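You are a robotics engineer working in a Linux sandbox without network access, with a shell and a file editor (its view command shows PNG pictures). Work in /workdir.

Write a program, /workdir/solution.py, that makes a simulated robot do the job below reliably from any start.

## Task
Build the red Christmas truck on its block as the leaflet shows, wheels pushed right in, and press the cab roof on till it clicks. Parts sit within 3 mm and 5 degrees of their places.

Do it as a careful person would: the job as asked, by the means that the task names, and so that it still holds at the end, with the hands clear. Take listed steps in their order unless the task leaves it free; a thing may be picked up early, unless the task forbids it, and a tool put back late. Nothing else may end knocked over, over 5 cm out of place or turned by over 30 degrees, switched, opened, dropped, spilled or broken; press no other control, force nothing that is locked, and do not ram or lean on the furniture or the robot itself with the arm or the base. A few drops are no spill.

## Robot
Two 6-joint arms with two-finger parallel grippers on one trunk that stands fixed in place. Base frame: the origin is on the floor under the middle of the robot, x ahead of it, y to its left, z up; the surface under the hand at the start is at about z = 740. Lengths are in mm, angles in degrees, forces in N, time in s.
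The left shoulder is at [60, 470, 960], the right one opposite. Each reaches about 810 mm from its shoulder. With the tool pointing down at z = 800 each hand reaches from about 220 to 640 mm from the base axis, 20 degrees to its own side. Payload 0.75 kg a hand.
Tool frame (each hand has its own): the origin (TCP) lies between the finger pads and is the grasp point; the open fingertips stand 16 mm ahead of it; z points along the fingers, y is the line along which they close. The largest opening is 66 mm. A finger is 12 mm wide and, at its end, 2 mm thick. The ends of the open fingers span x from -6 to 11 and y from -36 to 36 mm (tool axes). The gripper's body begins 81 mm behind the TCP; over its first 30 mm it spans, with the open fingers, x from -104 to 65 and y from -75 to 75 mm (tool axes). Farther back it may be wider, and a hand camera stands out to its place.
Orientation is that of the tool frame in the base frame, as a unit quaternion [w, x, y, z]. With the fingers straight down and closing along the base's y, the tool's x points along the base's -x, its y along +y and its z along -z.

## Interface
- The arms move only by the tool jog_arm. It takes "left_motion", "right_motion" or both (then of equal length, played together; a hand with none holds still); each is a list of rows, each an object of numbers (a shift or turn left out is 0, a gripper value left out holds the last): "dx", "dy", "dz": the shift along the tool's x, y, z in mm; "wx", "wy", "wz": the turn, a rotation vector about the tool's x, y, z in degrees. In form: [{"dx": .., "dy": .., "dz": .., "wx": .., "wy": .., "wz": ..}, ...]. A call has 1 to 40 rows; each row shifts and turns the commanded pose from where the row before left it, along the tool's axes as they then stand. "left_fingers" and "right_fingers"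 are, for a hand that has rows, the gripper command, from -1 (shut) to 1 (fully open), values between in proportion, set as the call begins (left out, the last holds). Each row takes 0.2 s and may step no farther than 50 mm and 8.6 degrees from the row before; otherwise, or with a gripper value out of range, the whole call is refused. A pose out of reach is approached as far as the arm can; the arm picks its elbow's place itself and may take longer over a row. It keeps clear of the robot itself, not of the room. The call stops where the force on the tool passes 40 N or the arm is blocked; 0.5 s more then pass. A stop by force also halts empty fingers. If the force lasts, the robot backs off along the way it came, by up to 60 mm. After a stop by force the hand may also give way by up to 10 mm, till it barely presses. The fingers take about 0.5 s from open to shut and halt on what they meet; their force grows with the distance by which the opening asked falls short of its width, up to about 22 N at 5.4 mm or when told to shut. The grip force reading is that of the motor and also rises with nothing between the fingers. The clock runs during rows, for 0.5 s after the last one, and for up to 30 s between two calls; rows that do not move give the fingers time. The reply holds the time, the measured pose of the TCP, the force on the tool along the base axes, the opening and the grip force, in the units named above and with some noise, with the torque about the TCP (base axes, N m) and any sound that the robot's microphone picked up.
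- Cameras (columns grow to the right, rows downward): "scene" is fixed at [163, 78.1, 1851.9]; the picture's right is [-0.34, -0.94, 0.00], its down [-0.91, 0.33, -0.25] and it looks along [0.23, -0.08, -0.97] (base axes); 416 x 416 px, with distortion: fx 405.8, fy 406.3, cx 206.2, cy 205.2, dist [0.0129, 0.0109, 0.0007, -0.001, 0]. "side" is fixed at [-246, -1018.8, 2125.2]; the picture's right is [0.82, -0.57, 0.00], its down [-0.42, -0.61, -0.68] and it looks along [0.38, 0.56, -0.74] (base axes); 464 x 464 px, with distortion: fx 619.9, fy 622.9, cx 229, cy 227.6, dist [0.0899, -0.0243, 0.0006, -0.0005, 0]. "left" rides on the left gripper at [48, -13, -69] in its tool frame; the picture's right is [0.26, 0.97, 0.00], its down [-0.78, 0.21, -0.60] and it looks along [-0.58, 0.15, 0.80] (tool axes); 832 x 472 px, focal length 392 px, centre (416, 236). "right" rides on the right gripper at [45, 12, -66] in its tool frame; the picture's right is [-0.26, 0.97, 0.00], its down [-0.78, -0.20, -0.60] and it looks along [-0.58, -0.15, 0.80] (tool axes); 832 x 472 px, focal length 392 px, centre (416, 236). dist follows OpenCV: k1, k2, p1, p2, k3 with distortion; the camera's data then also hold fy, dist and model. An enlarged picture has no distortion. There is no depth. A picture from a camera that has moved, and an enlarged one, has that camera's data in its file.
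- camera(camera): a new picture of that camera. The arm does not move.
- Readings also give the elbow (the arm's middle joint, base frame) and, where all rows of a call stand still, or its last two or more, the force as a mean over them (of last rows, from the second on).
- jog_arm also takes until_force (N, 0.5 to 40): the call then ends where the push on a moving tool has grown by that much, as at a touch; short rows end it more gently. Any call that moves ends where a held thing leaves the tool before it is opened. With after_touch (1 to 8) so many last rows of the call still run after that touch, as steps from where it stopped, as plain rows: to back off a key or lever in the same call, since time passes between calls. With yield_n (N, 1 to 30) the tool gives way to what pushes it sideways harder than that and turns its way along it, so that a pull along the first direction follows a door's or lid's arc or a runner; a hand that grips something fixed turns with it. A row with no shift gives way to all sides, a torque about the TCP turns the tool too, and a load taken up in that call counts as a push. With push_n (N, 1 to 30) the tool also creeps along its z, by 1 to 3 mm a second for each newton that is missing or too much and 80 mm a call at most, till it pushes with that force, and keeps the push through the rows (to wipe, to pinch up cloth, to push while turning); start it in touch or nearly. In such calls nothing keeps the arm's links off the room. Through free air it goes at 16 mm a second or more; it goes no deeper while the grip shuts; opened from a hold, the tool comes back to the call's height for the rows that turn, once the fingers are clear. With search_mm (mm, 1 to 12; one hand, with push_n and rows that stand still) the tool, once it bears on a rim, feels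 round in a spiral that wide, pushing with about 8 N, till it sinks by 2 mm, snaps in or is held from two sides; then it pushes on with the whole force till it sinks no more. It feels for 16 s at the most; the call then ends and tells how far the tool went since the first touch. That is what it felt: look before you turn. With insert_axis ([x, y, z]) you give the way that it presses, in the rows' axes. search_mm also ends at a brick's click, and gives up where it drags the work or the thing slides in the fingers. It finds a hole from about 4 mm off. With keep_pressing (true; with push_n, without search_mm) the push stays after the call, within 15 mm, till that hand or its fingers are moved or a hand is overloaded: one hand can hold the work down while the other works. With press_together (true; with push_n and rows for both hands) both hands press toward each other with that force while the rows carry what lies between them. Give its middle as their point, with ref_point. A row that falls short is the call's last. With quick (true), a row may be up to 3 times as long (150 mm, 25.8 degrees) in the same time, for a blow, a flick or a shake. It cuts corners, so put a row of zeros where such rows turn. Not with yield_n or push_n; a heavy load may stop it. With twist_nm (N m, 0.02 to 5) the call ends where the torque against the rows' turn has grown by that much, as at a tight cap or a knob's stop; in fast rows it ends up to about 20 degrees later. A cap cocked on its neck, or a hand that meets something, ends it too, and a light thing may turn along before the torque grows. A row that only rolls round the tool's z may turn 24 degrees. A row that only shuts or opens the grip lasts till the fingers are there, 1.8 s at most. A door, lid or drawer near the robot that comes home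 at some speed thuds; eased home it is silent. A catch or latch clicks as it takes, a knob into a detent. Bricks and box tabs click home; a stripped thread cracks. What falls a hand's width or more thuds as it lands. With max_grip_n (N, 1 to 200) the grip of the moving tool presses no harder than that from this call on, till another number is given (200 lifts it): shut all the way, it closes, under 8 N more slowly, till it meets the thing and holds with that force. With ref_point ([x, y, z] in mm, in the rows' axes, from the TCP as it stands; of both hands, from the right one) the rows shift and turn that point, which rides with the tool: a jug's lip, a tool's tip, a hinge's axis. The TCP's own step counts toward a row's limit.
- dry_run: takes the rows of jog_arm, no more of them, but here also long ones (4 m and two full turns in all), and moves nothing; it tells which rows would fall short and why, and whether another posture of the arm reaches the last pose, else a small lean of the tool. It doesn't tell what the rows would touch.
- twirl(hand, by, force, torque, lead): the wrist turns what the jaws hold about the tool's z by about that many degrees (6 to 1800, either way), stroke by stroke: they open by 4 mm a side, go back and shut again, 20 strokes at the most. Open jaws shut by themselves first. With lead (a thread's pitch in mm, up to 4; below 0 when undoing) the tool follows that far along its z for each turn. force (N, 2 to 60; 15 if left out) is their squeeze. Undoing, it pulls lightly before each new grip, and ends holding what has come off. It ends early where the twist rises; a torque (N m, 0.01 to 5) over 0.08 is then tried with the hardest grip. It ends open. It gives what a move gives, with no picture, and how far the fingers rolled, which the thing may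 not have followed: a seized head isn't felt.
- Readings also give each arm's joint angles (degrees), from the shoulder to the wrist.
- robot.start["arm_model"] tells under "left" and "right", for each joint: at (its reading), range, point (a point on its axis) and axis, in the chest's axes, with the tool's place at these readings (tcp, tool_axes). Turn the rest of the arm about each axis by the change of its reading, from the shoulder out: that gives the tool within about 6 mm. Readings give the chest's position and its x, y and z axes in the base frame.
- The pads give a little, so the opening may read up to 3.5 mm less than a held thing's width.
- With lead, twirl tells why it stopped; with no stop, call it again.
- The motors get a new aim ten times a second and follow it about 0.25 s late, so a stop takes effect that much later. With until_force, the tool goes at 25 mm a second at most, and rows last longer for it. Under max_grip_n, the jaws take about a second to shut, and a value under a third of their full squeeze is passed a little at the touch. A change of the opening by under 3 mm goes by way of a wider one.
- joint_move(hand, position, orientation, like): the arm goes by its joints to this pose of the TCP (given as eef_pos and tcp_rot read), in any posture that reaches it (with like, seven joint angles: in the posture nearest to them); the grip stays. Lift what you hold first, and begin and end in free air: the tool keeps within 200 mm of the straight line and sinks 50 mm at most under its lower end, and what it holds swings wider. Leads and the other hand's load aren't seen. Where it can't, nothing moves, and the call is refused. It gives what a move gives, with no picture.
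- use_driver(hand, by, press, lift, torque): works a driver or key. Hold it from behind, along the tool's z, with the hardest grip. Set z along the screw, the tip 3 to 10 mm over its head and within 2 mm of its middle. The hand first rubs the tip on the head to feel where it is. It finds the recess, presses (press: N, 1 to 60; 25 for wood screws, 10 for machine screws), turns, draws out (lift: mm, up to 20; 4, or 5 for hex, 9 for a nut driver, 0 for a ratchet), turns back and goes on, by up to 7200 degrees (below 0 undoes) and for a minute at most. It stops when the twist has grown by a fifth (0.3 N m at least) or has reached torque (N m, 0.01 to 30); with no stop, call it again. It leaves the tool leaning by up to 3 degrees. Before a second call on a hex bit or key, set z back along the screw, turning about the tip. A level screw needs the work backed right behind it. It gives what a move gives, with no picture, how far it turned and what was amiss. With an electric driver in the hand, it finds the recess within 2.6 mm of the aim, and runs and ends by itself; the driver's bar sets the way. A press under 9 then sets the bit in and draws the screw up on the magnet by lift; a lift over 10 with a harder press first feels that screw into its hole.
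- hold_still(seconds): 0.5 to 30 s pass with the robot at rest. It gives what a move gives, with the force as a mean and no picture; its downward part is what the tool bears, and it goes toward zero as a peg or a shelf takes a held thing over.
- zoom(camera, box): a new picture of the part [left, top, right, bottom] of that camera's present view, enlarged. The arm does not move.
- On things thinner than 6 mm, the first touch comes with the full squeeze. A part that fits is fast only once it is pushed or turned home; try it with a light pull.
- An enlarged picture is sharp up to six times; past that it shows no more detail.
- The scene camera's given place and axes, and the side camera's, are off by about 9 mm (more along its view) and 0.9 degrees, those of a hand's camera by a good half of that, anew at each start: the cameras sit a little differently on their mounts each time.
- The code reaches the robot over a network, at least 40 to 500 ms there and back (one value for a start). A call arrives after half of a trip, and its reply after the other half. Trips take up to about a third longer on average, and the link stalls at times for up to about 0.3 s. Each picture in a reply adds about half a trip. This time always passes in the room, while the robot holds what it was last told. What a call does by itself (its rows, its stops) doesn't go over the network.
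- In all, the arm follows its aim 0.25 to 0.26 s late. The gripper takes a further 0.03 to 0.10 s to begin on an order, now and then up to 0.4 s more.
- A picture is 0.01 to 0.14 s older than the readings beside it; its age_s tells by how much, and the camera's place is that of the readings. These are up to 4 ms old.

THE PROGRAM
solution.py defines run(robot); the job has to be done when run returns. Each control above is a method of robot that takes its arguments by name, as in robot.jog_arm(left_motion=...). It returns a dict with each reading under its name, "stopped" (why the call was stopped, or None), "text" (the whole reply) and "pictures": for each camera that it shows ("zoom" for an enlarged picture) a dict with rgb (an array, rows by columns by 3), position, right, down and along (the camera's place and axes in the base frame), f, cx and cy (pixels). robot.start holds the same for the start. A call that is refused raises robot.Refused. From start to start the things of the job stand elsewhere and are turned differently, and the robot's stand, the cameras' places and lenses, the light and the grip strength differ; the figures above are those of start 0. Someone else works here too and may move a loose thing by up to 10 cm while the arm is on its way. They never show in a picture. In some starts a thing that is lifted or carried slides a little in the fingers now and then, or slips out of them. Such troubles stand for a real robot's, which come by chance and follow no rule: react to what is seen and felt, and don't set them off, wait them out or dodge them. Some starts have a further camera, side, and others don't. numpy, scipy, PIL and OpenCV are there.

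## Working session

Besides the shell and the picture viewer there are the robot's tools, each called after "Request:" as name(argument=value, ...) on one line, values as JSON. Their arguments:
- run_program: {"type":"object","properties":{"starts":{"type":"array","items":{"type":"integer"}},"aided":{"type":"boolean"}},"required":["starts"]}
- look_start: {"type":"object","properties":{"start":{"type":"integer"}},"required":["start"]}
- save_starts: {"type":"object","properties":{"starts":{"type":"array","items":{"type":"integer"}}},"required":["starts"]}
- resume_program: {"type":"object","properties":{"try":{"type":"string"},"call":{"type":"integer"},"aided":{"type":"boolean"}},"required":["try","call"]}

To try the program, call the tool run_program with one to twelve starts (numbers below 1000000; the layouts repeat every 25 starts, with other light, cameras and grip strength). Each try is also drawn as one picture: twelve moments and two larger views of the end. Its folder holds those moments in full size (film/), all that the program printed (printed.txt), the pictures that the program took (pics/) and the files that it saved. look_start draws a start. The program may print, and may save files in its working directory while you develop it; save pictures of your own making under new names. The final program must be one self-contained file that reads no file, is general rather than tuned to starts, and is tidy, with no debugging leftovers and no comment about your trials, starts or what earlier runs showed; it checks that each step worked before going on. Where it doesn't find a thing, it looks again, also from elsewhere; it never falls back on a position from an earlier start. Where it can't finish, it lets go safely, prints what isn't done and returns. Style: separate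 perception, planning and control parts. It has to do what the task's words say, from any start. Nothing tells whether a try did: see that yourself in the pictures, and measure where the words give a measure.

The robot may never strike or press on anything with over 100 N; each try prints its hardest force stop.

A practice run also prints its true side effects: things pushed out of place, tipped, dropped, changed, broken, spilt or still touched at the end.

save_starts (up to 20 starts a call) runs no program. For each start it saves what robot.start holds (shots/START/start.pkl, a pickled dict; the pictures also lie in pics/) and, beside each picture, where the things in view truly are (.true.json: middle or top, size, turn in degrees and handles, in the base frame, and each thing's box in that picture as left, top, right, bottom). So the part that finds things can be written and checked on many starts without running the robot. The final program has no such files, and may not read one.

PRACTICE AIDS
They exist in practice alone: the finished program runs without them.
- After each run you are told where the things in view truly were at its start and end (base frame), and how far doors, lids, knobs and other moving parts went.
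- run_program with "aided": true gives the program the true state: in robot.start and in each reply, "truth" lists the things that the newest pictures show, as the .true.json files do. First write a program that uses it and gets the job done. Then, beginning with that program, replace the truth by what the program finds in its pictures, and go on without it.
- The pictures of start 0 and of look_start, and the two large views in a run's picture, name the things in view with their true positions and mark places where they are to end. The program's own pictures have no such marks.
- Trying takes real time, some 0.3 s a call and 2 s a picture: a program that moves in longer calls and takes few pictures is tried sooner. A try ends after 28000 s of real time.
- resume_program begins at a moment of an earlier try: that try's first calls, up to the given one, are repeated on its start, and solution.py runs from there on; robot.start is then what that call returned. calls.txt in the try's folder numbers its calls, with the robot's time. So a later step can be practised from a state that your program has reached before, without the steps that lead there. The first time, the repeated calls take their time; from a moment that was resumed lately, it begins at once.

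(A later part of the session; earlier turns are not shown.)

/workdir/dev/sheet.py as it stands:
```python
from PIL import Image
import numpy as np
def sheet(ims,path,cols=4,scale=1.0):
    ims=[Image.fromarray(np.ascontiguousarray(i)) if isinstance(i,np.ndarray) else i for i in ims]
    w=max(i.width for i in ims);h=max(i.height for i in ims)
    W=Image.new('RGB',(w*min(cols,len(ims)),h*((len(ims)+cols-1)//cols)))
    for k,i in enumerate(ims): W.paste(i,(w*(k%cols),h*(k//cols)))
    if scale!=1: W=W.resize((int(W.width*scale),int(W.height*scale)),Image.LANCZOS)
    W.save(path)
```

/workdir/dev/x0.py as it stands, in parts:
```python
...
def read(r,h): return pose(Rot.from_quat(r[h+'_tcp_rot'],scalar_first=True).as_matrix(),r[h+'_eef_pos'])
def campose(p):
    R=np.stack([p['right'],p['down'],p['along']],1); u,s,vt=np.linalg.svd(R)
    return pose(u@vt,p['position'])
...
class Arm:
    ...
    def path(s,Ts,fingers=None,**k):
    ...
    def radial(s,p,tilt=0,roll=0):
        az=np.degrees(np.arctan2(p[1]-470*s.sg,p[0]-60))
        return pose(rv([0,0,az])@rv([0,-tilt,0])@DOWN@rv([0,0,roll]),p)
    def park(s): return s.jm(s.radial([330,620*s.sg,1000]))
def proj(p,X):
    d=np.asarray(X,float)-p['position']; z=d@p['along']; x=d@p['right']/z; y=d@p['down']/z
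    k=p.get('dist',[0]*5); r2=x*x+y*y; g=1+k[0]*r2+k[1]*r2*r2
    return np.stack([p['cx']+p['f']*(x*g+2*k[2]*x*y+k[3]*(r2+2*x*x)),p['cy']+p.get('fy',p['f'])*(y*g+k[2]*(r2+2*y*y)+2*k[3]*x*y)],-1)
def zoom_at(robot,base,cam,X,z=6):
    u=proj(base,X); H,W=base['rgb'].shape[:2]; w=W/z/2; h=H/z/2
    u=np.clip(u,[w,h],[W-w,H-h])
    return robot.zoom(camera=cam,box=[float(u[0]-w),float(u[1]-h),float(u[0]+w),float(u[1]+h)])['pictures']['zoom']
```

View /tmp/a.png

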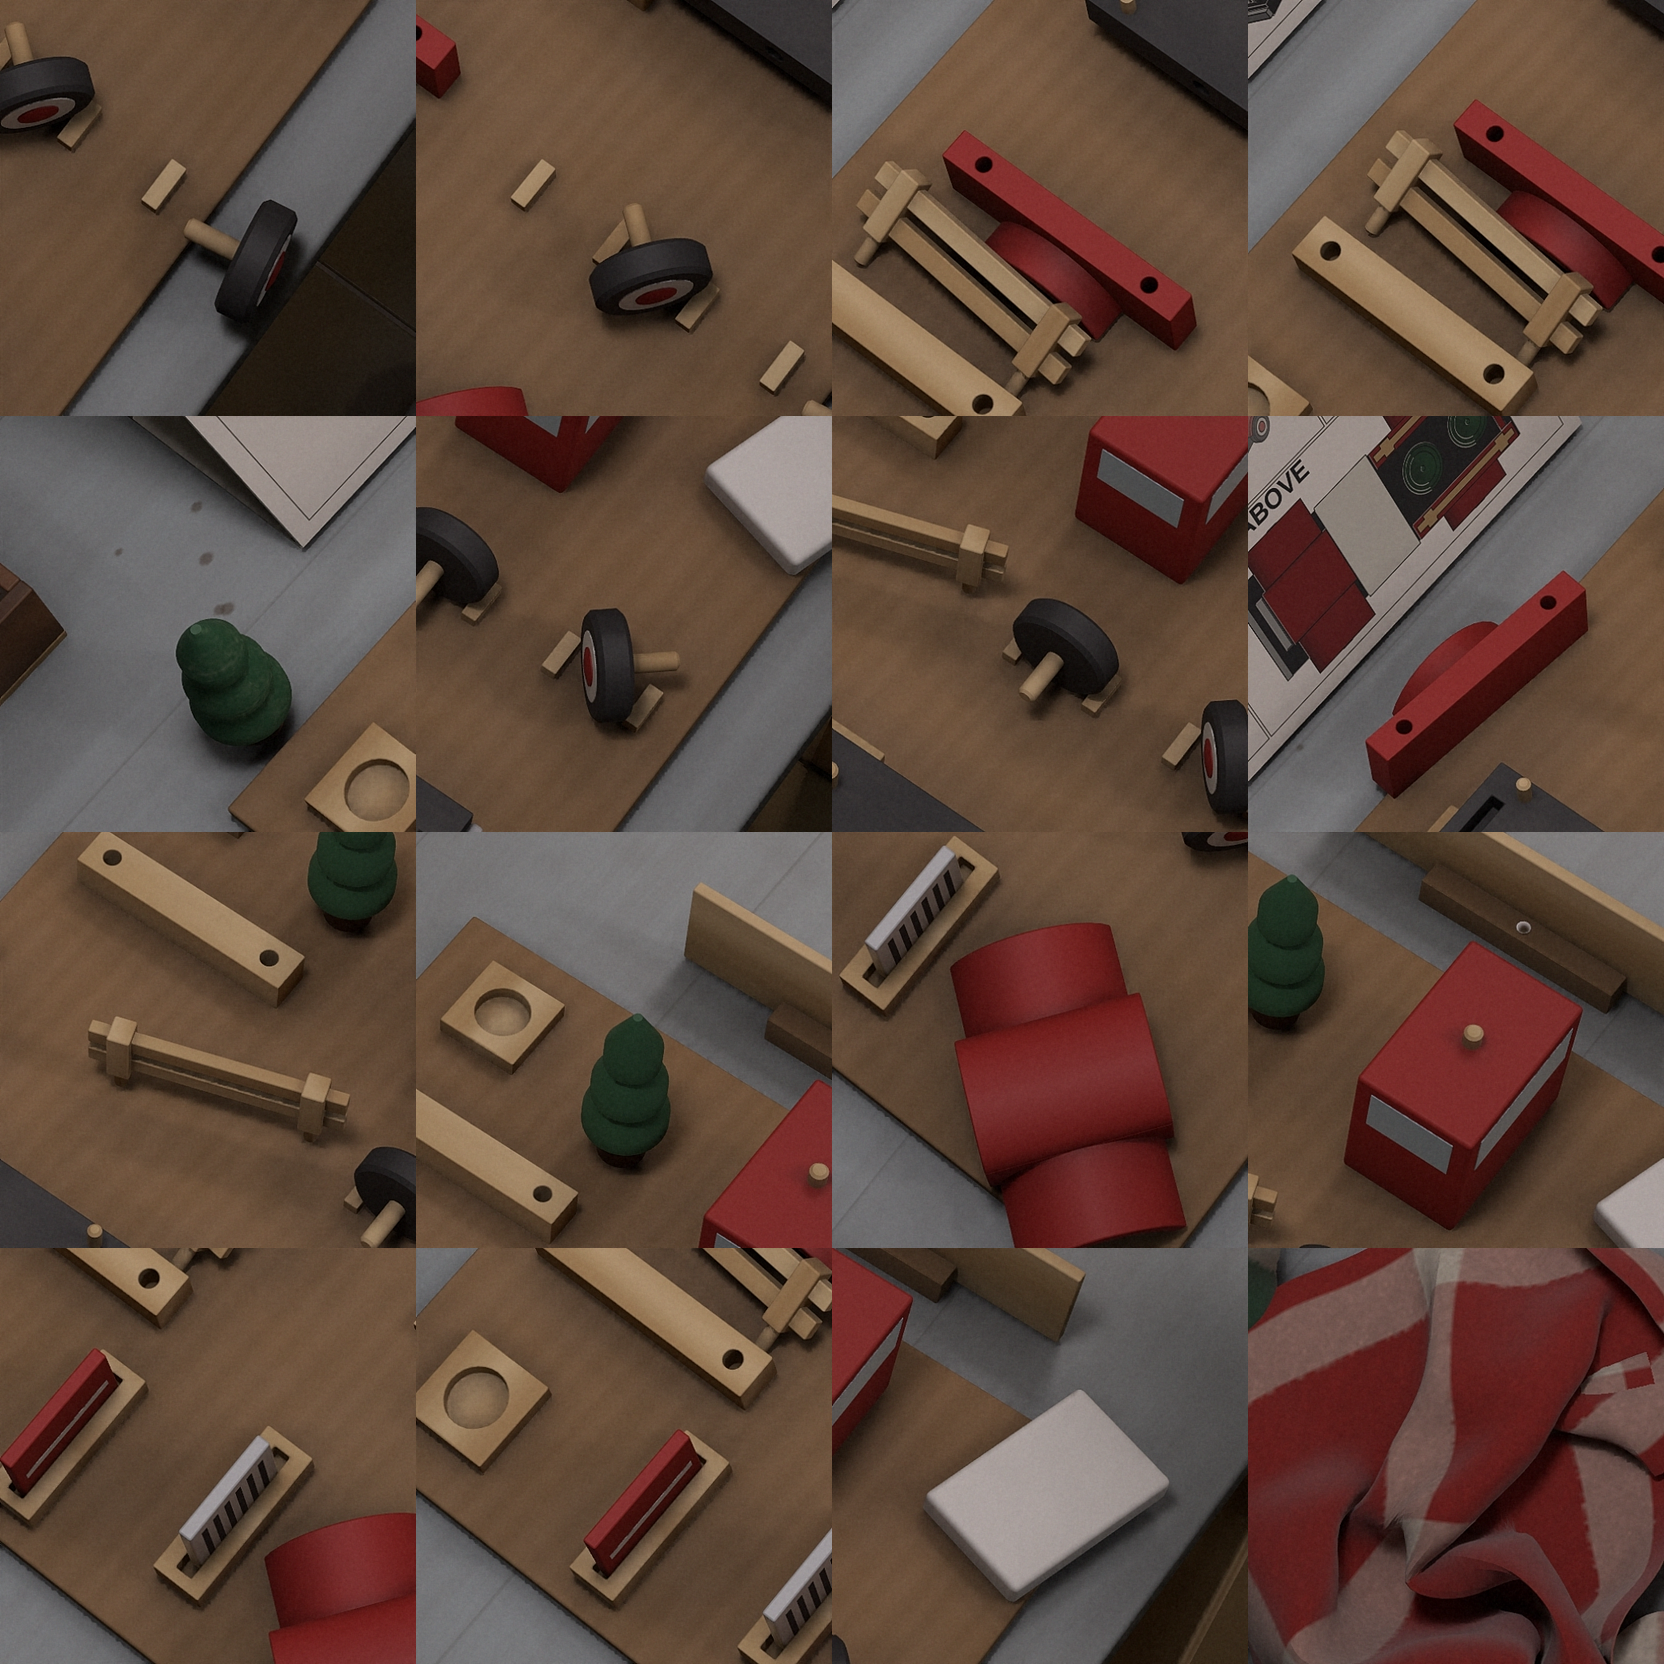

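View /tmp/b.png

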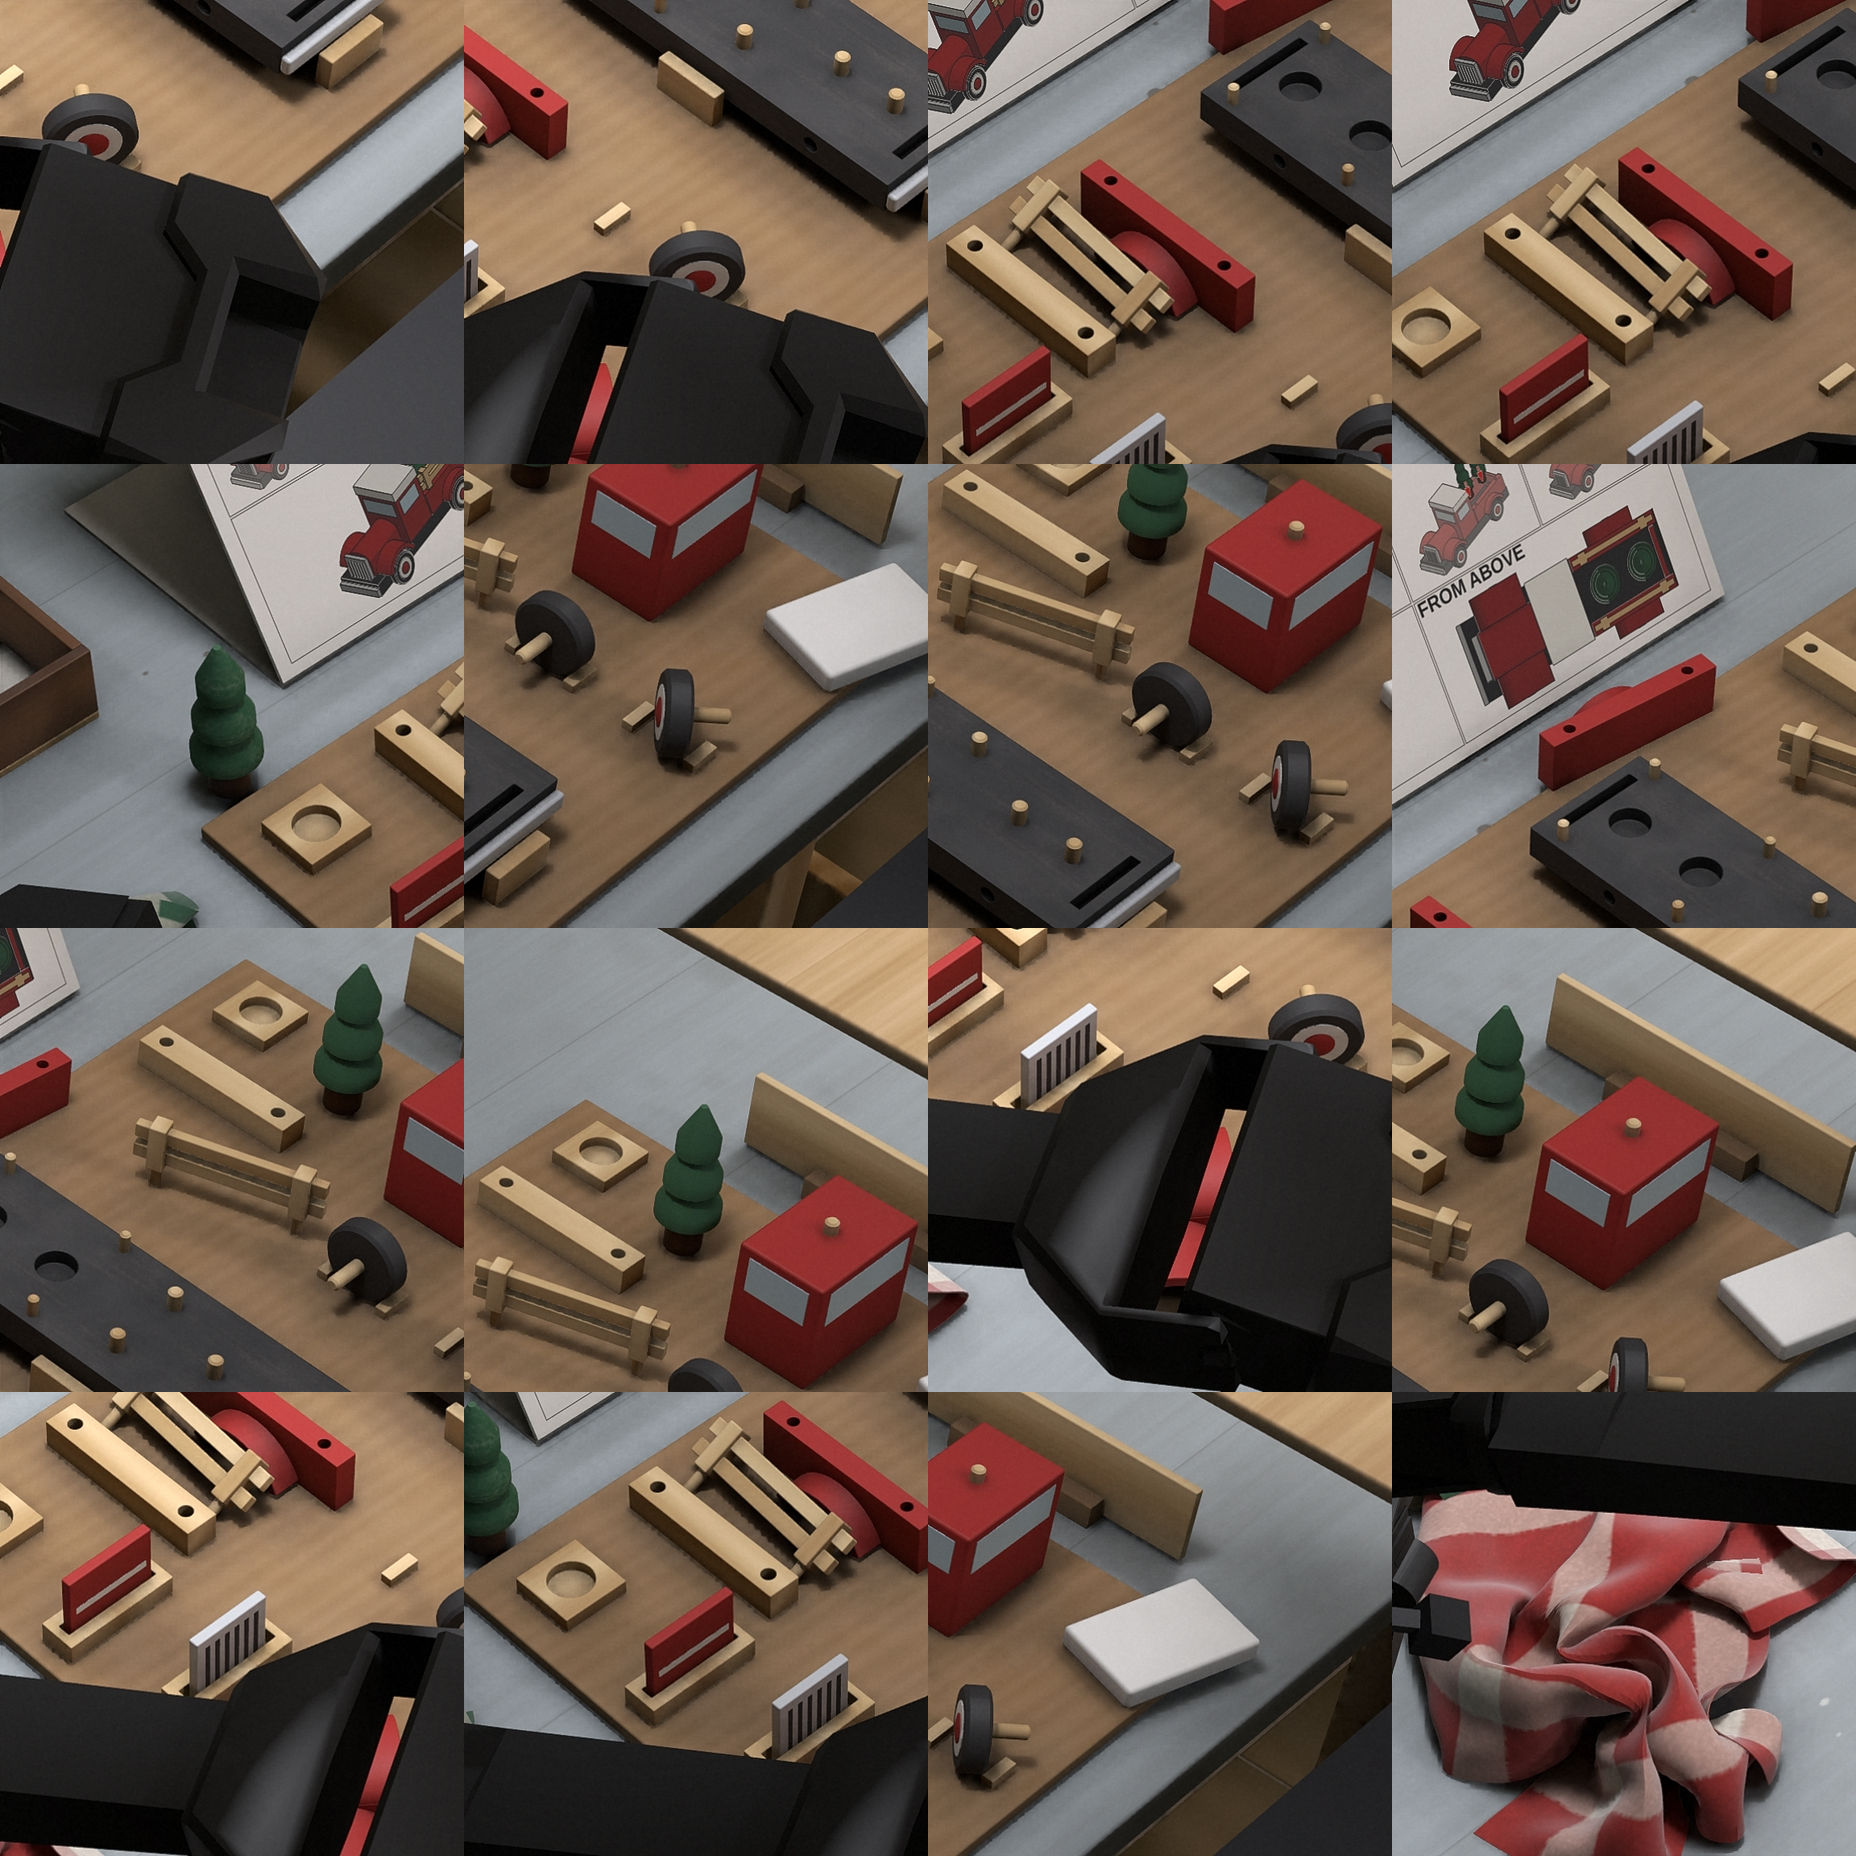

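```bash
cd /workdir
cat > /tmp/o.py <<'E'
import sys; sys.path.insert(0,'dev')
from sheet import *; from x0 import *; import pickle,cv2
D=pickle.load(open('runs/005_start0/d.pkl','rb'))
def ortho(pics,x0,x1,y0,y1,z,res):
    xs=np.arange(x1,x0,-res); ys=np.arange(y1,y0,-res)
    X=np.stack(np.broadcast_arrays(xs[:,None],ys[None,:],z),-1)
    out=np.zeros(X.shape,np.uint8)
    for p in pics:
        uv=proj(p,X).astype(np.float32)-0.5; H,W=p['rgb'].shape[:2]
        ok=((uv>1)&(uv<[W-2,H-2])).all(-1)
        out[ok]=cv2.remap(p['rgb'],uv,None,cv2.INTER_CUBIC)[ok]
    out=(255*(out/255)**0.75).astype(np.uint8)
    for x in range(x0,x1,50):
        for y in range(y0,y1,50):
            c=(int((y1-y)/res),int((x1-x)/res)); cv2.drawMarker(out,c,(255,255,0),0,8); cv2.putText(out,f'{x},{y}',c,0,0.35,(255,255,0))
    return out
Image.fromarray(ortho(D['tiles'],150,950,-550,550,749,0.6)).save('/tmp/a.png')
E
python3 /tmp/o.py
```

```text
(no output)
```

View /tmp/a.png

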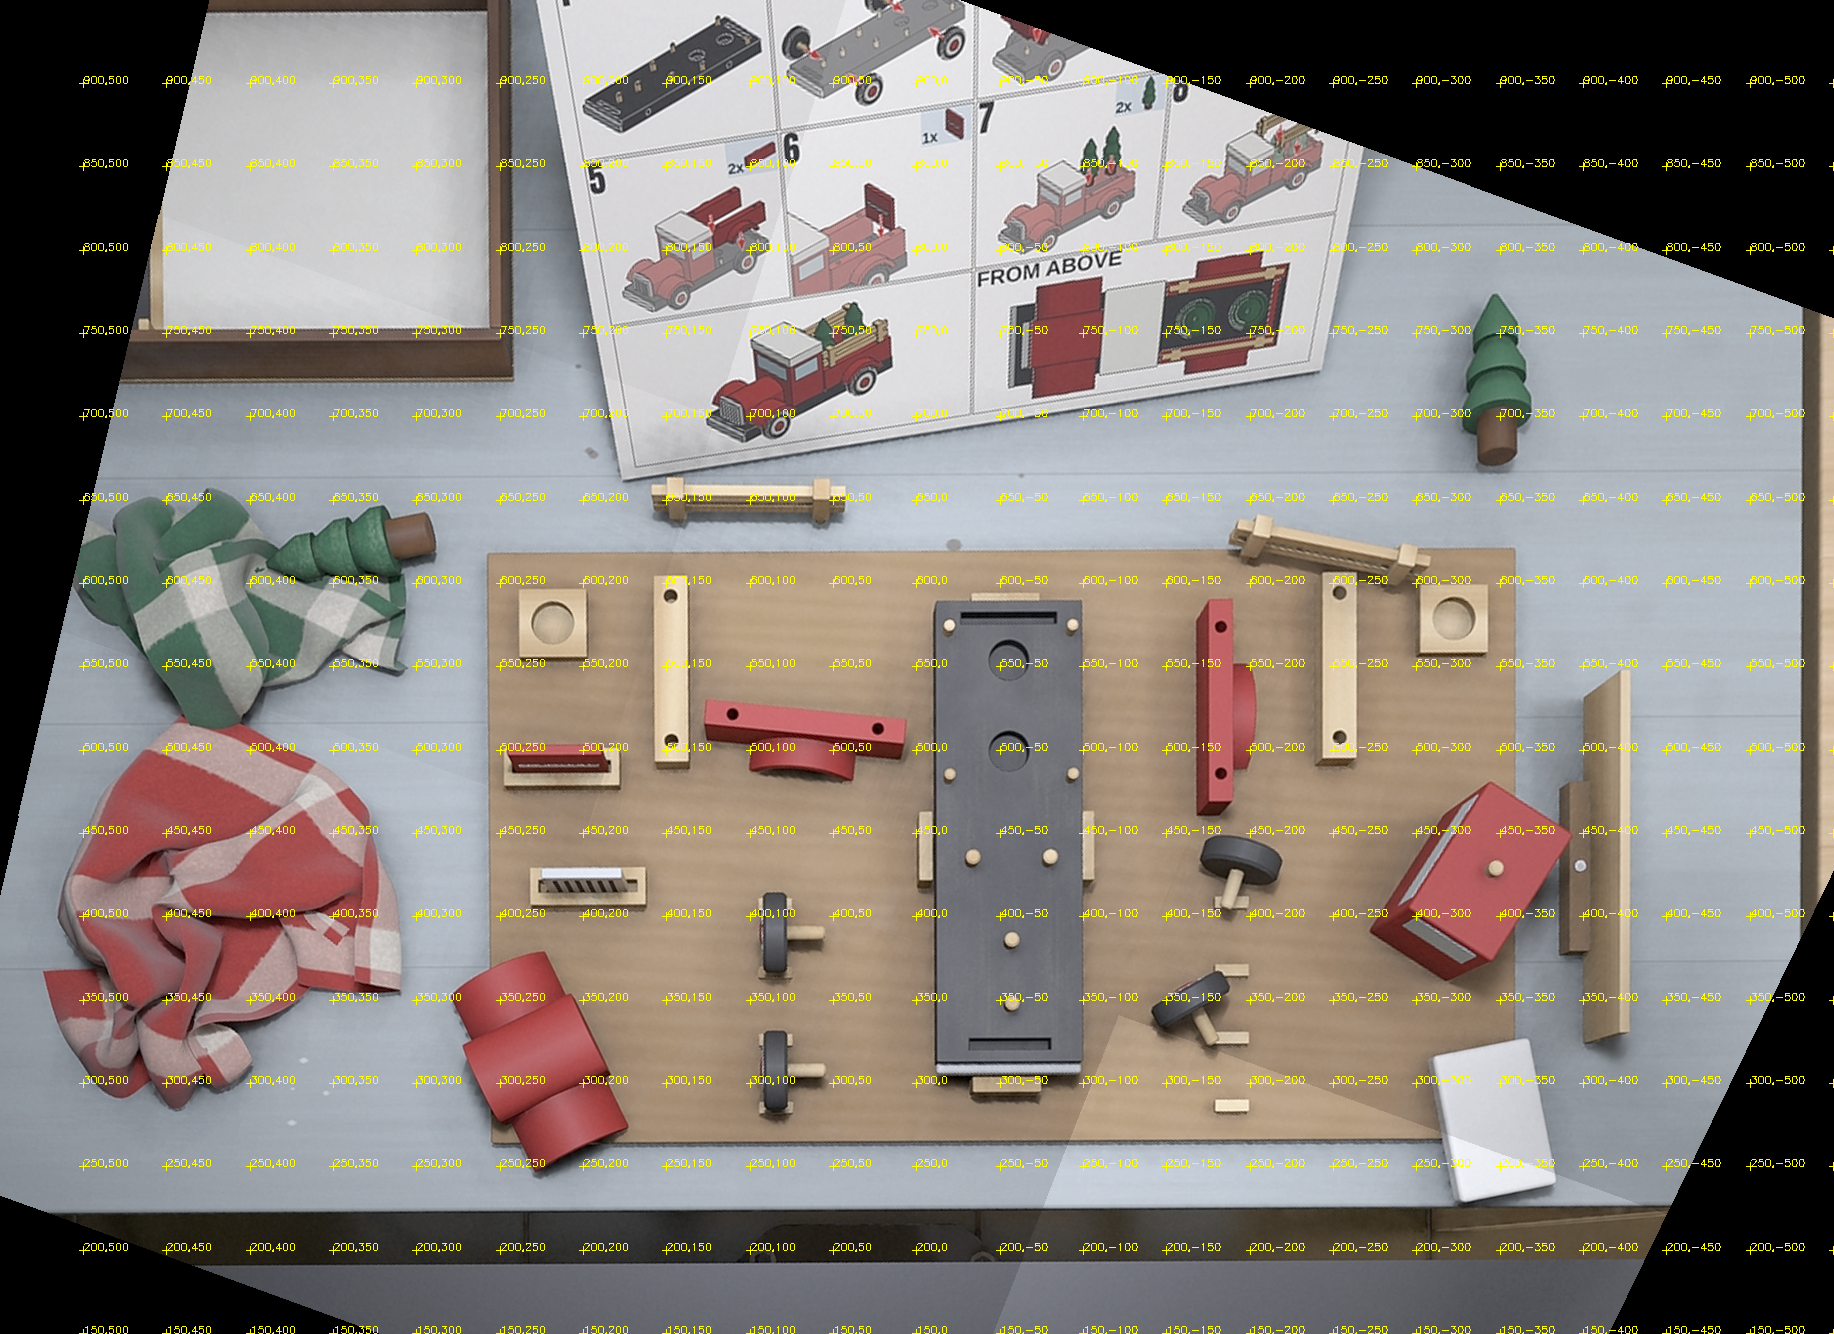

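```bash
mkdir -p /workdir/src && cd /workdir && cat > src/10_geometry.py <<'E'
"""Builds the wooden Christmas truck with two arms.

The file has these parts, in this order: geometry, shapes of the kit, perception, planning,
control, and the job itself. Lengths are in mm and angles in degrees. A pose is a 4 x 4 matrix,
a twist is a shift followed by a rotation vector.
"""
import os

for _name in ("OMP_NUM_THREADS", "OPENBLAS_NUM_THREADS"):
    os.environ.setdefault(_name, "1")

import itertools

import cv2
import numpy as np
from scipy.spatial import ConvexHull
from scipy.spatial.transform import Rotation

cv2.setNumThreads(1)

# ======================================================================================
# Geometry
# ======================================================================================

RAD = np.pi / 180
X, Y, Z = np.eye(3)
norm = np.linalg.norm


def unit(v):
    v = np.asarray(v, float)
    return v / (norm(v, axis=-1, keepdims=True) + 1e-12)


def rot(vector):
    """Rotation matrix of a rotation vector."""
    return cv2.Rodrigues(np.asarray(vector, float) * RAD)[0]


def rotvec(matrix):
    return Rotation.from_matrix(matrix[..., :3, :3]).as_rotvec(degrees=True)


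def pose(position=(0, 0, 0), rotation=None):
    out = np.eye(4)
    out[:3, 3] = position
    if rotation is not None:
        out[:3, :3] = rotation
    return out


def turn(vector):
    return pose(rotation=rot(vector))


def inv(t):
    back = t[:3, :3].T
    return pose(-back @ t[:3, 3], back)


def apply(t, points):
    return np.asarray(points) @ t[:3, :3].T + t[:3, 3]


def twisted(t, twist):
    """The pose shifted and turned along its own axes."""
    return t @ pose(twist[:3], rot(twist[3:]))


def twist_between(a, b):
    step = inv(a) @ b
    return np.r_[step[:3, 3], rotvec(step)]


def gap(a, b):
    """Distance and angle between two poses."""
    twist = twist_between(a, b)
    return norm(twist[:3]), norm(twist[3:])


def blend(a, b, share):
    return twisted(a, twist_between(a, b) * share)


def angle(a, b):
    return np.arccos(np.clip(np.sum(unit(a) * unit(b), -1), -1, 1)) / RAD


def swing(a, b):
    """The smallest rotation that turns direction a into direction b."""
    axis = np.cross(a, b)
    if norm(axis) < 1e-9:
        axis = np.cross(a, X if abs(a[0]) < 0.9 else Y)
    return rot(unit(axis) * angle(a, b))


def squared_up(matrix):
    u, _, vt = np.linalg.svd(matrix)
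    return u @ vt


class Frame:
    """A pose that rides on its parent frame."""

    def __init__(self, local=None, parent=None):
        self.local = np.eye(4) if local is None else local
        self.parent = parent

    @property
    def pose(self):
        return self.local if self.parent is None else self.parent.pose @ self.local

    @pose.setter
    def pose(self, value):
        self.local = value if self.parent is None else inv(self.parent.pose) @ value

    def attach(self, parent):
        where = self.pose
        self.parent = parent
        self.pose = where

    def rides_on(self, other):
        return self is other or (self.parent is not None and self.parent.rides_on(other))


def rot_y(a):
    c, s, o = np.cos(a), np.sin(a), np.zeros_like(a)
    return np.stack([c, o, s, o, o + 1, o, -s, o, c], -1).reshape(np.shape(a) + (3, 3))


def rot_z(a):
    c, s, o = np.cos(a), np.sin(a), np.zeros_like(a)
    return np.stack([c, -s, o, s, c, o, o, o, o + 1], -1).reshape(np.shape(a) + (3, 3))


class Chain:
    """Closed-form kinematics of an arm: waist, shoulder, elbow and a spherical wrist.

    All joints are at zero when the arm points straight up. The methods take stacks as well.
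    """

    def __init__(self, model, chest):
        real = [0, 1, 3, 4, 5, 6]
        point = apply(chest, np.array(model["point"])[real])
        axis = np.array(model["axis"])[real] @ chest[:3, :3].T
        tool = chest @ pose(model["tcp"], squared_up(np.array(model["tool_axes"]).T))
        self.shoulder = point[1]
        self.upper = norm(point[2] - point[1])
        self.fore = norm(point[4] - point[2])
        self.hand = norm(tool[:3, 3] - point[4])
        self.low, self.high = np.full(6, -np.inf), np.full(6, np.inf)
        self.middle = np.zeros(6)
        joints = self.inverse(tool)[0]
        sense = np.sign(np.sum(self.axes(joints)[1] * axis, 1))
        at = np.array(model["at"])[real]
        ends = joints[:, None] + sense[:, None] * (np.array(model["range"])[real] - at[:, None])
        self.low, self.high = ends.min(1), ends.max(1)
        self.middle = ends.mean(1)

    def _links(self, joints):
        q = np.moveaxis(np.asarray(joints, float) * RAD, -1, 0)
        upper = rot_z(q[0]) @ rot_y(q[1])
        fore = upper @ rot_y(q[2]) @ rot_z(q[3])
        hand = fore @ rot_y(q[4]) @ rot_z(q[5])
        elbow = self.shoulder + self.upper * upper[..., 2]
        wrist = elbow + self.fore * fore[..., 2]
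        return upper, fore, hand, elbow, wrist

    def elbow_and_wrist(self, joints):
        return self._links(joints)[3:]

    def forward(self, joints):
        _, _, hand, _, wrist = self._links(joints)
        out = np.zeros(hand.shape[:-2] + (4, 4))
        out[..., :3, :3] = hand
        out[..., :3, 3] = wrist + self.hand * hand[..., 2]
        out[..., 3, 3] = 1
        return out

    def axes(self, joints):
        """A point on each joint's axis, and its direction."""
        upper, fore, hand, elbow, wrist = self._links(joints)
        return (np.array([self.shoulder, self.shoulder, elbow, wrist, wrist, wrist]),
                np.array([Z, upper[:, 1], upper[:, 1], fore[:, 2], fore[:, 1], hand[:, 2]]))

    def jacobian(self, joints):
        """Twist of the tool, in its own axes, for a degree of each joint."""
        tool = self.forward(joints)
        point, axis = self.axes(joints)
        shift = np.cross(axis, tool[:3, 3] - point) * RAD
        return np.hstack([shift @ tool[:3, :3], axis @ tool[:3, :3]]).T

    def inverse(self, tool):
        """Joint angles for a pose, and the degrees left to the nearest limit or singularity."""
        reach = tool[..., :3, 3] - self.hand * tool[..., :3, 2] - self.shoulder
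        flat = np.hypot(reach[..., 0], reach[..., 1])
        cosine = (np.sum(reach ** 2, -1) - self.upper ** 2 - self.fore ** 2) / (
            2 * self.upper * self.fore)
        waist = np.arctan2(reach[..., 1], reach[..., 0])
        elbow = np.arccos(np.clip(cosine, -1, 1))
        lean = np.arctan2(flat, reach[..., 2]) - np.arctan2(
            self.fore * np.sin(elbow), self.upper + self.fore * np.cos(elbow))
        rest = np.swapaxes(rot_z(waist) @ rot_y(lean + elbow), -1, -2) @ tool[..., :3, :3]
        joints = np.stack([waist, lean, elbow, np.arctan2(rest[..., 1, 2], rest[..., 0, 2]),
                           np.arccos(np.clip(rest[..., 2, 2], -1, 1)),
                           np.arctan2(rest[..., 2, 1], -rest[..., 2, 0])], -1) / RAD
        joints = (joints - self.middle + 180) % 360 - 180 + self.middle
        spare = np.minimum(joints - self.low, self.high - joints).min(-1)
        return joints, np.minimum(spare, np.minimum(joints[..., 2], joints[..., 4]) - 8)
E
cat > solution.py <<'E'
import sys; sys.path.insert(0,'/workdir/dev')
import x0,pickle
exec(open('/workdir/src/10_geometry.py').read())
def run(robot):
    S=robot.start; rng=np.random.default_rng(int(S['left_eef_pos'][0]*10))
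    arms=[x0.Arm(robot,h) for h in ('left','right')]
    c=[t for t in S['truth'] if t['name']=='radiator grille'][0]['centre']; K=np.array([c[0]+25,c[1]-245,749])
    D={'start':S,'K':K,'views':[]}
    for a in arms:
        a.ch=Chain(S['arm_model'][a.h],pose([0,0,960])); a.park(); print(vars(a.ch))
    base=D['scene']=robot.camera(camera='scene')['pictures']['scene']
    def jgo(a,T,**k):
        q0=a.ch.inverse(a.cmd)[0];q1=a.ch.inverse(T)[0]; n=2
        while True:
            Ts=a.ch.forward(np.linspace(q0,q1,n+1))
            if all(gap(A,B)[0]<48 and gap(A,B)[1]<8.4 for A,B in zip(Ts,Ts[1:])): break
            n+=1
        return a.path(list(Ts[1:])+[Ts[-1]]*2,**k)
    for a in arms:
        P=[]
        while len(P)<30:
            tgt=K+[rng.uniform(-140,140),a.sg*rng.uniform(-30,260)*(len(P)%2),20]
            Rr=rot(np.r_[rng.normal(0,18,2),0])@a.radial(tgt,rng.uniform(0,45),rng.uniform(-180,180))[:3,:3]
            v=Rr@a.cam[:3,2]
            if v[2]>-0.45 or Rr[2,2]>-0.62: continue
            T=pose(tgt+v/v[2]*rng.uniform(125,150),Rr)
            q,sp=a.ch.inverse(T)
            if sp>12 and T[0,3]<K[0]+170 and T[0,3]>220: P.append((q[5],T))
        P.sort(key=lambda e:e[0])
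        for i,(_,T) in enumerate(P):
            r=jgo(a,T,fingers=[1,1,-0.5][i%3]); p=robot.camera(camera=a.h)['pictures'][a.h]
            D['views'].append((a.h,T,{k:v for k,v in r.items() if k!='truth'},p))
        jgo(a,a.radial([400,a.sg*250,1000]))
        if a.h=='left':
            D['grip']=[]
            for roll,f in ((0,1),(0,-1),(90,-1),(170,0)):
                T=pose([520,60,1000],rot([0,0,-35])@a.radial([520,60,1000],88,roll)[:3,:3])
                print(a.ch.inverse(T))
                if a.ch.inverse(T)[1]<0: continue
                r=jgo(a,T,fingers=f)
                D['grip'].append((r,[x0.zoom_at(robot,base,'scene',apply(T,[0,0,-z]),k) for z,k in ((90,2.5),(30,5))]+[robot.camera(camera=a.h)['pictures'][a.h]]))
        jgo(a,a.radial([330,620*a.sg,1000]))
    pickle.dump(D,open('d.pkl','wb'))
E
python3 - <<'E'
import pickle,sys
sys.path.insert(0,'dev'); import x0
exec(open('src/10_geometry.py').read())
for s in (0,4,7):
  S=pickle.load(open(f'shots/{s}/start.pkl','rb'))
  for h in ('left','right'):
    c=Chain(S['arm_model'][h],pose([0,0,960])); T=x0.read(S,h); q,sp=c.inverse(T)
    print(q.round(1),S[h+'_joint angles'],c.low.round(1),c.high.round(1),np.round([c.upper,c.fore,c.hand],2),np.round(gap(c.forward(q),T),3),twist_between(T,x0.campose(S['pictures'][h])).round(2))
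E
```

```text
[-44.4  33.3  64.    0.   83.7 -44.2] [44.4, 22.1, 0.0, 75.2, 0.0, 83.7, 44.1] [-175.   -92.8   -9.2 -175.  -105.1 -175.1] [175.   81.2 166.8 175.  125.9 174.9] [305.88 300.07 199.73] [0. 0.] [ 47.48 -12.25 -69.39 -31.23 -24.04  72.36]
[43.2 28.9 70.7  0.1 81.3 43. ] [43.2, 17.7, 0.0, 81.8, 0.1, 81.4, 42.9] [-175.   -92.8   -9.2 -175.  -105.  -174.9] [175.   81.2 166.8 175.  126.  175.1] [305.87 300.02 199.73] [0. 0.] [ 45.65  12.22 -66.28 -25.72 -33.34 100.68]
[43.2 13.  77.7  0.  91.  43.1] [-43.2, 1.8, 0.0, 88.9, 0.0, 91.1, -43.1] [-175.   -92.8   -9.2 -175.  -105.  -175. ] [175.   81.2 166.8 175.  126.  175. ] [305.81 300.06 199.69] [0. 0.] [ 47.06 -12.8  -69.24 -31.05 -24.03  72.44]
[60.5 26.7 58.8  0.1 95.3 60.2] [60.5, 15.4, 0.0, 70.1, 0.1, 95.3, 60.1] [-175.   -92.8   -9.2 -175.  -105.  -174.9] [175.   81.2 166.8 175.  126.  175.1] [305.86 299.99 199.72] [0. 0.] [ 47.77  13.09 -68.95 -25.61 -33.43 100.84]
[-38.8  10.8  74.8  -0.   95.2 -38.6] [38.7, -0.3, 0.0, 85.9, 0.1, 95.3, 38.6] [-175.   -92.8   -9.2 -175.  -105.  -175.1] [175.   81.2 166.8 175.  126.  174.9] [305.89 300.04 199.82] [0. 0.] [ 48.07 -12.24 -69.62 -31.15 -23.85  72.43]
[-34.2  15.1  91.9  -0.   74.6 -34. ] [-34.2, 3.9, 0.0, 103.1, 0.0, 74.7, -34.1] [-175.   -92.8   -9.2 -175.  -105.  -175. ] [175.   81.2 166.8 175.  126.  175. ] [305.9  299.96 199.79] [0. 0.] [ 48.12  12.03 -69.28 -25.7  -33.21 100.76]
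```

Request:
run_program(starts=[3,10], aided=true)

```text
start 3: the program ran to its end; ended at 197 s after 143 calls; force stops 0; side effects: none; picture: runs/006_start3/film.png
truly, at the start (base frame, mm): truck wheel middle [290.0, 174.0, 771.0], turned -180.0 degrees; truck wheel middle [438.0, 176.0, 771.0], turned -46.0 degrees; bed side middle [604.0, -10.0, 766.0], turned 86.0 degrees; stake rail middle [610.0, 230.0, 752.0], turned 98.0 degrees; little fir tree middle [618.0, 352.0, 790.0], turned 8.0 degrees; truck wheel middle [260.0, -102.0, 771.0], turned -121.0 degrees; truck wheel middle [385.0, -100.0, 771.0], turned 33.0 degrees; bed side middle [478.0, -38.0, 766.0], turned 174.0 degrees; stake rail middle [502.0, -234.0, 753.0], turned -91.0 degrees; little fir tree middle [622.0, -287.0, 790.0], turned 52.0 degrees; truck hood middle [316.0, 273.0, 768.0], turned 171.0 degrees; truck cab middle [380.0, -190.0, 789.0], turned 0.0 degrees; radiator grille middle [400.0, 295.0, 773.0], turned 0.0 degrees; tailgate middle [470.0, 310.0, 773.0], turned 0.0 degrees; cab roof middle [267.0, -208.0, 756.0], turned 122.0 degrees; truck chassis middle [422.0, 50.0, 781.0], turned 0.0 degrees
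truly, at the end (base frame, mm): truck wheel middle [290.0, 174.0, 771.0], turned -180.0 degrees; truck wheel middle [438.0, 176.0, 771.0], turned -46.0 degrees; bed side middle [604.0, -10.0, 766.0], turned 86.0 degrees; stake rail middle [610.0, 230.0, 752.0], turned 98.0 degrees; little fir tree middle [618.0, 352.0, 790.0], turned 8.0 degrees; truck wheel middle [260.0, -102.0, 771.0], turned -121.0 degrees; truck wheel middle [385.0, -100.0, 771.0], turned 33.0 degrees; bed side middle [478.0, -38.0, 766.0], turned 174.0 degrees; stake rail middle [502.0, -234.0, 753.0], turned -91.0 degrees; little fir tree middle [622.0, -287.0, 790.0], turned 52.0 degrees; truck hood middle [316.0, 273.0, 768.0], turned 171.0 degrees; truck cab middle [380.0, -190.0, 789.0], turned 0.0 degrees; radiator grille middle [400.0, 295.0, 773.0], turned 0.0 degrees; tailgate middle [470.0, 310.0, 773.0], turned 0.0 degrees; cab roof middle [267.0, -208.0, 756.0], turned 122.0 degrees; cross panel middle [397.0, -765.0, 804.0], turned -90.0 degrees
{'shoulder': array([ 60., 470., 960.]), 'upper': np.float64(305.8394349981702), 'fore': np.float64(300.0423636755317), 'hand': np.float64(199.72185659060935), 'low': array([-175.00983756,  -92.7943708 ,   -9.2013645 , -174.9773787 ,
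       -105.04666418, -175.05231151]), 'high': array([174.99016244,  81.2056292 , 166.7986355 , 175.0226213 ,
       125.95333582, 174.94768849]), 'middle': array([-9.83756386e-03, -5.79437080e+00,  7.87986355e+01,  2.26212986e-02,
        1.04533358e+01, -5.23115089e-02])}
{'shoulder': array([  60., -470.,  960.]), 'upper': np.float64(305.9096108330041), 'fore': np.float64(299.91207044732295), 'hand': np.float64(199.72253252950708), 'low': array([-174.98464119,  -92.77250367,   -9.2263802 , -175.03808461,
       -105.03251262, -174.94086179]), 'high': array([175.01535881,  81.22749633, 166.7736198 , 174.96191539,
       125.96748738, 175.05913821]), 'middle': array([ 1.53588126e-02, -5.77250367e+00,  7.87736198e+01, -3.80846148e-02,
        1.04674874e+01,  5.91382099e-02])}
(array([ -27.51831183,   45.46841892,   78.47036669, -113.93021102,
         55.85165838,  130.64310047]), np.float64(35.73721027255132))
(array([ -27.51831183,   45.46841892,   78.47036669, -113.93021102,
         55.85165838,  130.64310047]), np.float64(35.73721027255132))
(array([ -27.51831183,   45.46841892,   78.47036669, -113.93021102,
         55.85165838, -139.35689953]), np.float64(35.69541198079938))
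(array([ -27.51831183,   45.46841892,   78.47036669, -113.93021102,
         55.85165838,  -59.35689953]), np.float64(35.73721027255132))

start 10: the program ran to its end; ended at 232 s after 143 calls; force stops 0; side effects: none; picture: runs/006_start10/film.png
truly, at the start (base frame, mm): truck wheel middle [340.0, 74.0, 771.0], turned 180.0 degrees; truck wheel middle [471.0, 67.0, 771.0], turned -104.0 degrees; bed side middle [606.0, 53.0, 766.0], turned 168.0 degrees; stake rail middle [609.0, 111.0, 771.0], turned -174.0 degrees; little fir tree middle [662.0, 248.0, 790.0], turned 150.0 degrees; truck wheel middle [340.0, -174.0, 771.0], turned 0.0 degrees; truck wheel middle [420.0, -174.0, 771.0], turned 0.0 degrees; bed side middle [536.0, -164.0, 766.0], turned -27.0 degrees; stake rail middle [372.0, -371.0, 762.0], turned -177.0 degrees; little fir tree middle [636.0, -197.0, 799.0], turned -81.0 degrees; truck hood middle [361.0, 236.0, 768.0], turned 139.0 degrees; truck cab middle [448.0, -271.0, 789.0], turned 88.0 degrees; radiator grille middle [450.0, 195.0, 773.0], turned 0.0 degrees; tailgate middle [520.0, 210.0, 773.0], turned 0.0 degrees; cab roof middle [320.0, -271.0, 756.0], turned -12.0 degrees; truck chassis middle [472.0, -50.0, 781.0], turned 0.0 degrees
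truly, at the end (base frame, mm): truck wheel middle [340.0, 74.0, 771.0], turned 180.0 degrees; truck wheel middle [471.0, 67.0, 771.0], turned -104.0 degrees; bed side middle [606.0, 53.0, 766.0], turned 168.0 degrees; stake rail middle [609.0, 111.0, 771.0], turned -174.0 degrees; little fir tree middle [662.0, 248.0, 790.0], turned 150.0 degrees; truck wheel middle [340.0, -174.0, 771.0], turned 0.0 degrees; truck wheel middle [420.0, -174.0, 771.0], turned 0.0 degrees; bed side middle [536.0, -164.0, 766.0], turned -27.0 degrees; stake rail middle [372.0, -371.0, 762.0], turned -177.0 degrees; little fir tree middle [636.0, -197.0, 799.0], turned -81.0 degrees; truck hood middle [361.0, 236.0, 768.0], turned 139.0 degrees; truck cab middle [448.0, -271.0, 789.0], turned 88.0 degrees; radiator grille middle [450.0, 195.0, 773.0], turned 0.0 degrees; tailgate middle [520.0, 210.0, 773.0], turned 0.0 degrees; cab roof middle [320.0, -271.0, 756.0], turned -12.0 degrees; red napkin middle [426.0, 425.0, 756.0], its own corners [[405.0, 524.0, 741.0], [333.0, 417.0, 745.0], [394.0, 330.0, 769.0], [527.0, 463.0, 741.0]], 35% lying open
{'shoulder': array([ 60., 470., 960.]), 'upper': np.float64(305.8841937727413), 'fore': np.float64(300.05362853996616), 'hand': np.float64(199.72653804639987), 'low': array([-175.01693166,  -92.79794925,   -9.19406361, -174.96804436,
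       -105.04452466, -175.06436124]), 'high': array([174.98306834,  81.20205075, 166.80593639, 175.03195564,
       125.95547534, 174.93563876]), 'middle': array([-1.69316628e-02, -5.79794925e+00,  7.88059364e+01,  3.19556368e-02,
        1.04554753e+01, -6.43612378e-02])}
{'shoulder': array([  60., -470.,  960.]), 'upper': np.float64(305.8484265122187), 'fore': np.float64(299.97134863183175), 'hand': np.float64(199.72866594457574), 'low': array([-174.98206717,  -92.78673934,   -9.22210737, -175.03879505,
       -105.02337105, -174.95066587]), 'high': array([175.01793283,  81.21326066, 166.77789263, 174.96120495,
       125.97662895, 175.04933413]), 'middle': array([ 1.79328323e-02, -5.78673934e+00,  7.87778926e+01, -3.87950531e-02,
        1.04766290e+01,  4.93341294e-02])}
(array([ -27.5178773 ,   45.46405366,   78.48429564, -113.93579788,
         55.85586755,  130.65348603]), np.float64(35.73799708788337))
(array([ -27.5178773 ,   45.46405366,   78.48429564, -113.93579788,
         55.85586755,  130.65348603]), np.float64(35.73799708788337))
(array([ -27.5178773 ,   45.46405366,   78.48429564, -113.93579788,
         55.85586755, -139.34651397]), np.float64(35.71784726744704))
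(array([ -27.5178773 ,   45.46405366,   78.48429564, -113.93579788,
         55.85586755,  -59.34651397]), np.float64(35.73799708788337))
```

```bash
cd /workdir; grep -c STOP runs/006_start*/printed.txt; python3 - <<'E'
import sys; sys.path.insert(0,'dev')
from sheet import *; import pickle
D=pickle.load(open('runs/006_start3/d.pkl','rb'))
sheet([v[3]['rgb'] for v in D['views'][::4]],'/tmp/a.png',3,0.75)
sheet([g[1][k]['rgb'] for k in (0,1) for g in D['grip']],'/tmp/b.png',len(D['grip']))
E
```

```text
runs/006_start10/printed.txt:0
runs/006_start3/printed.txt:0
```

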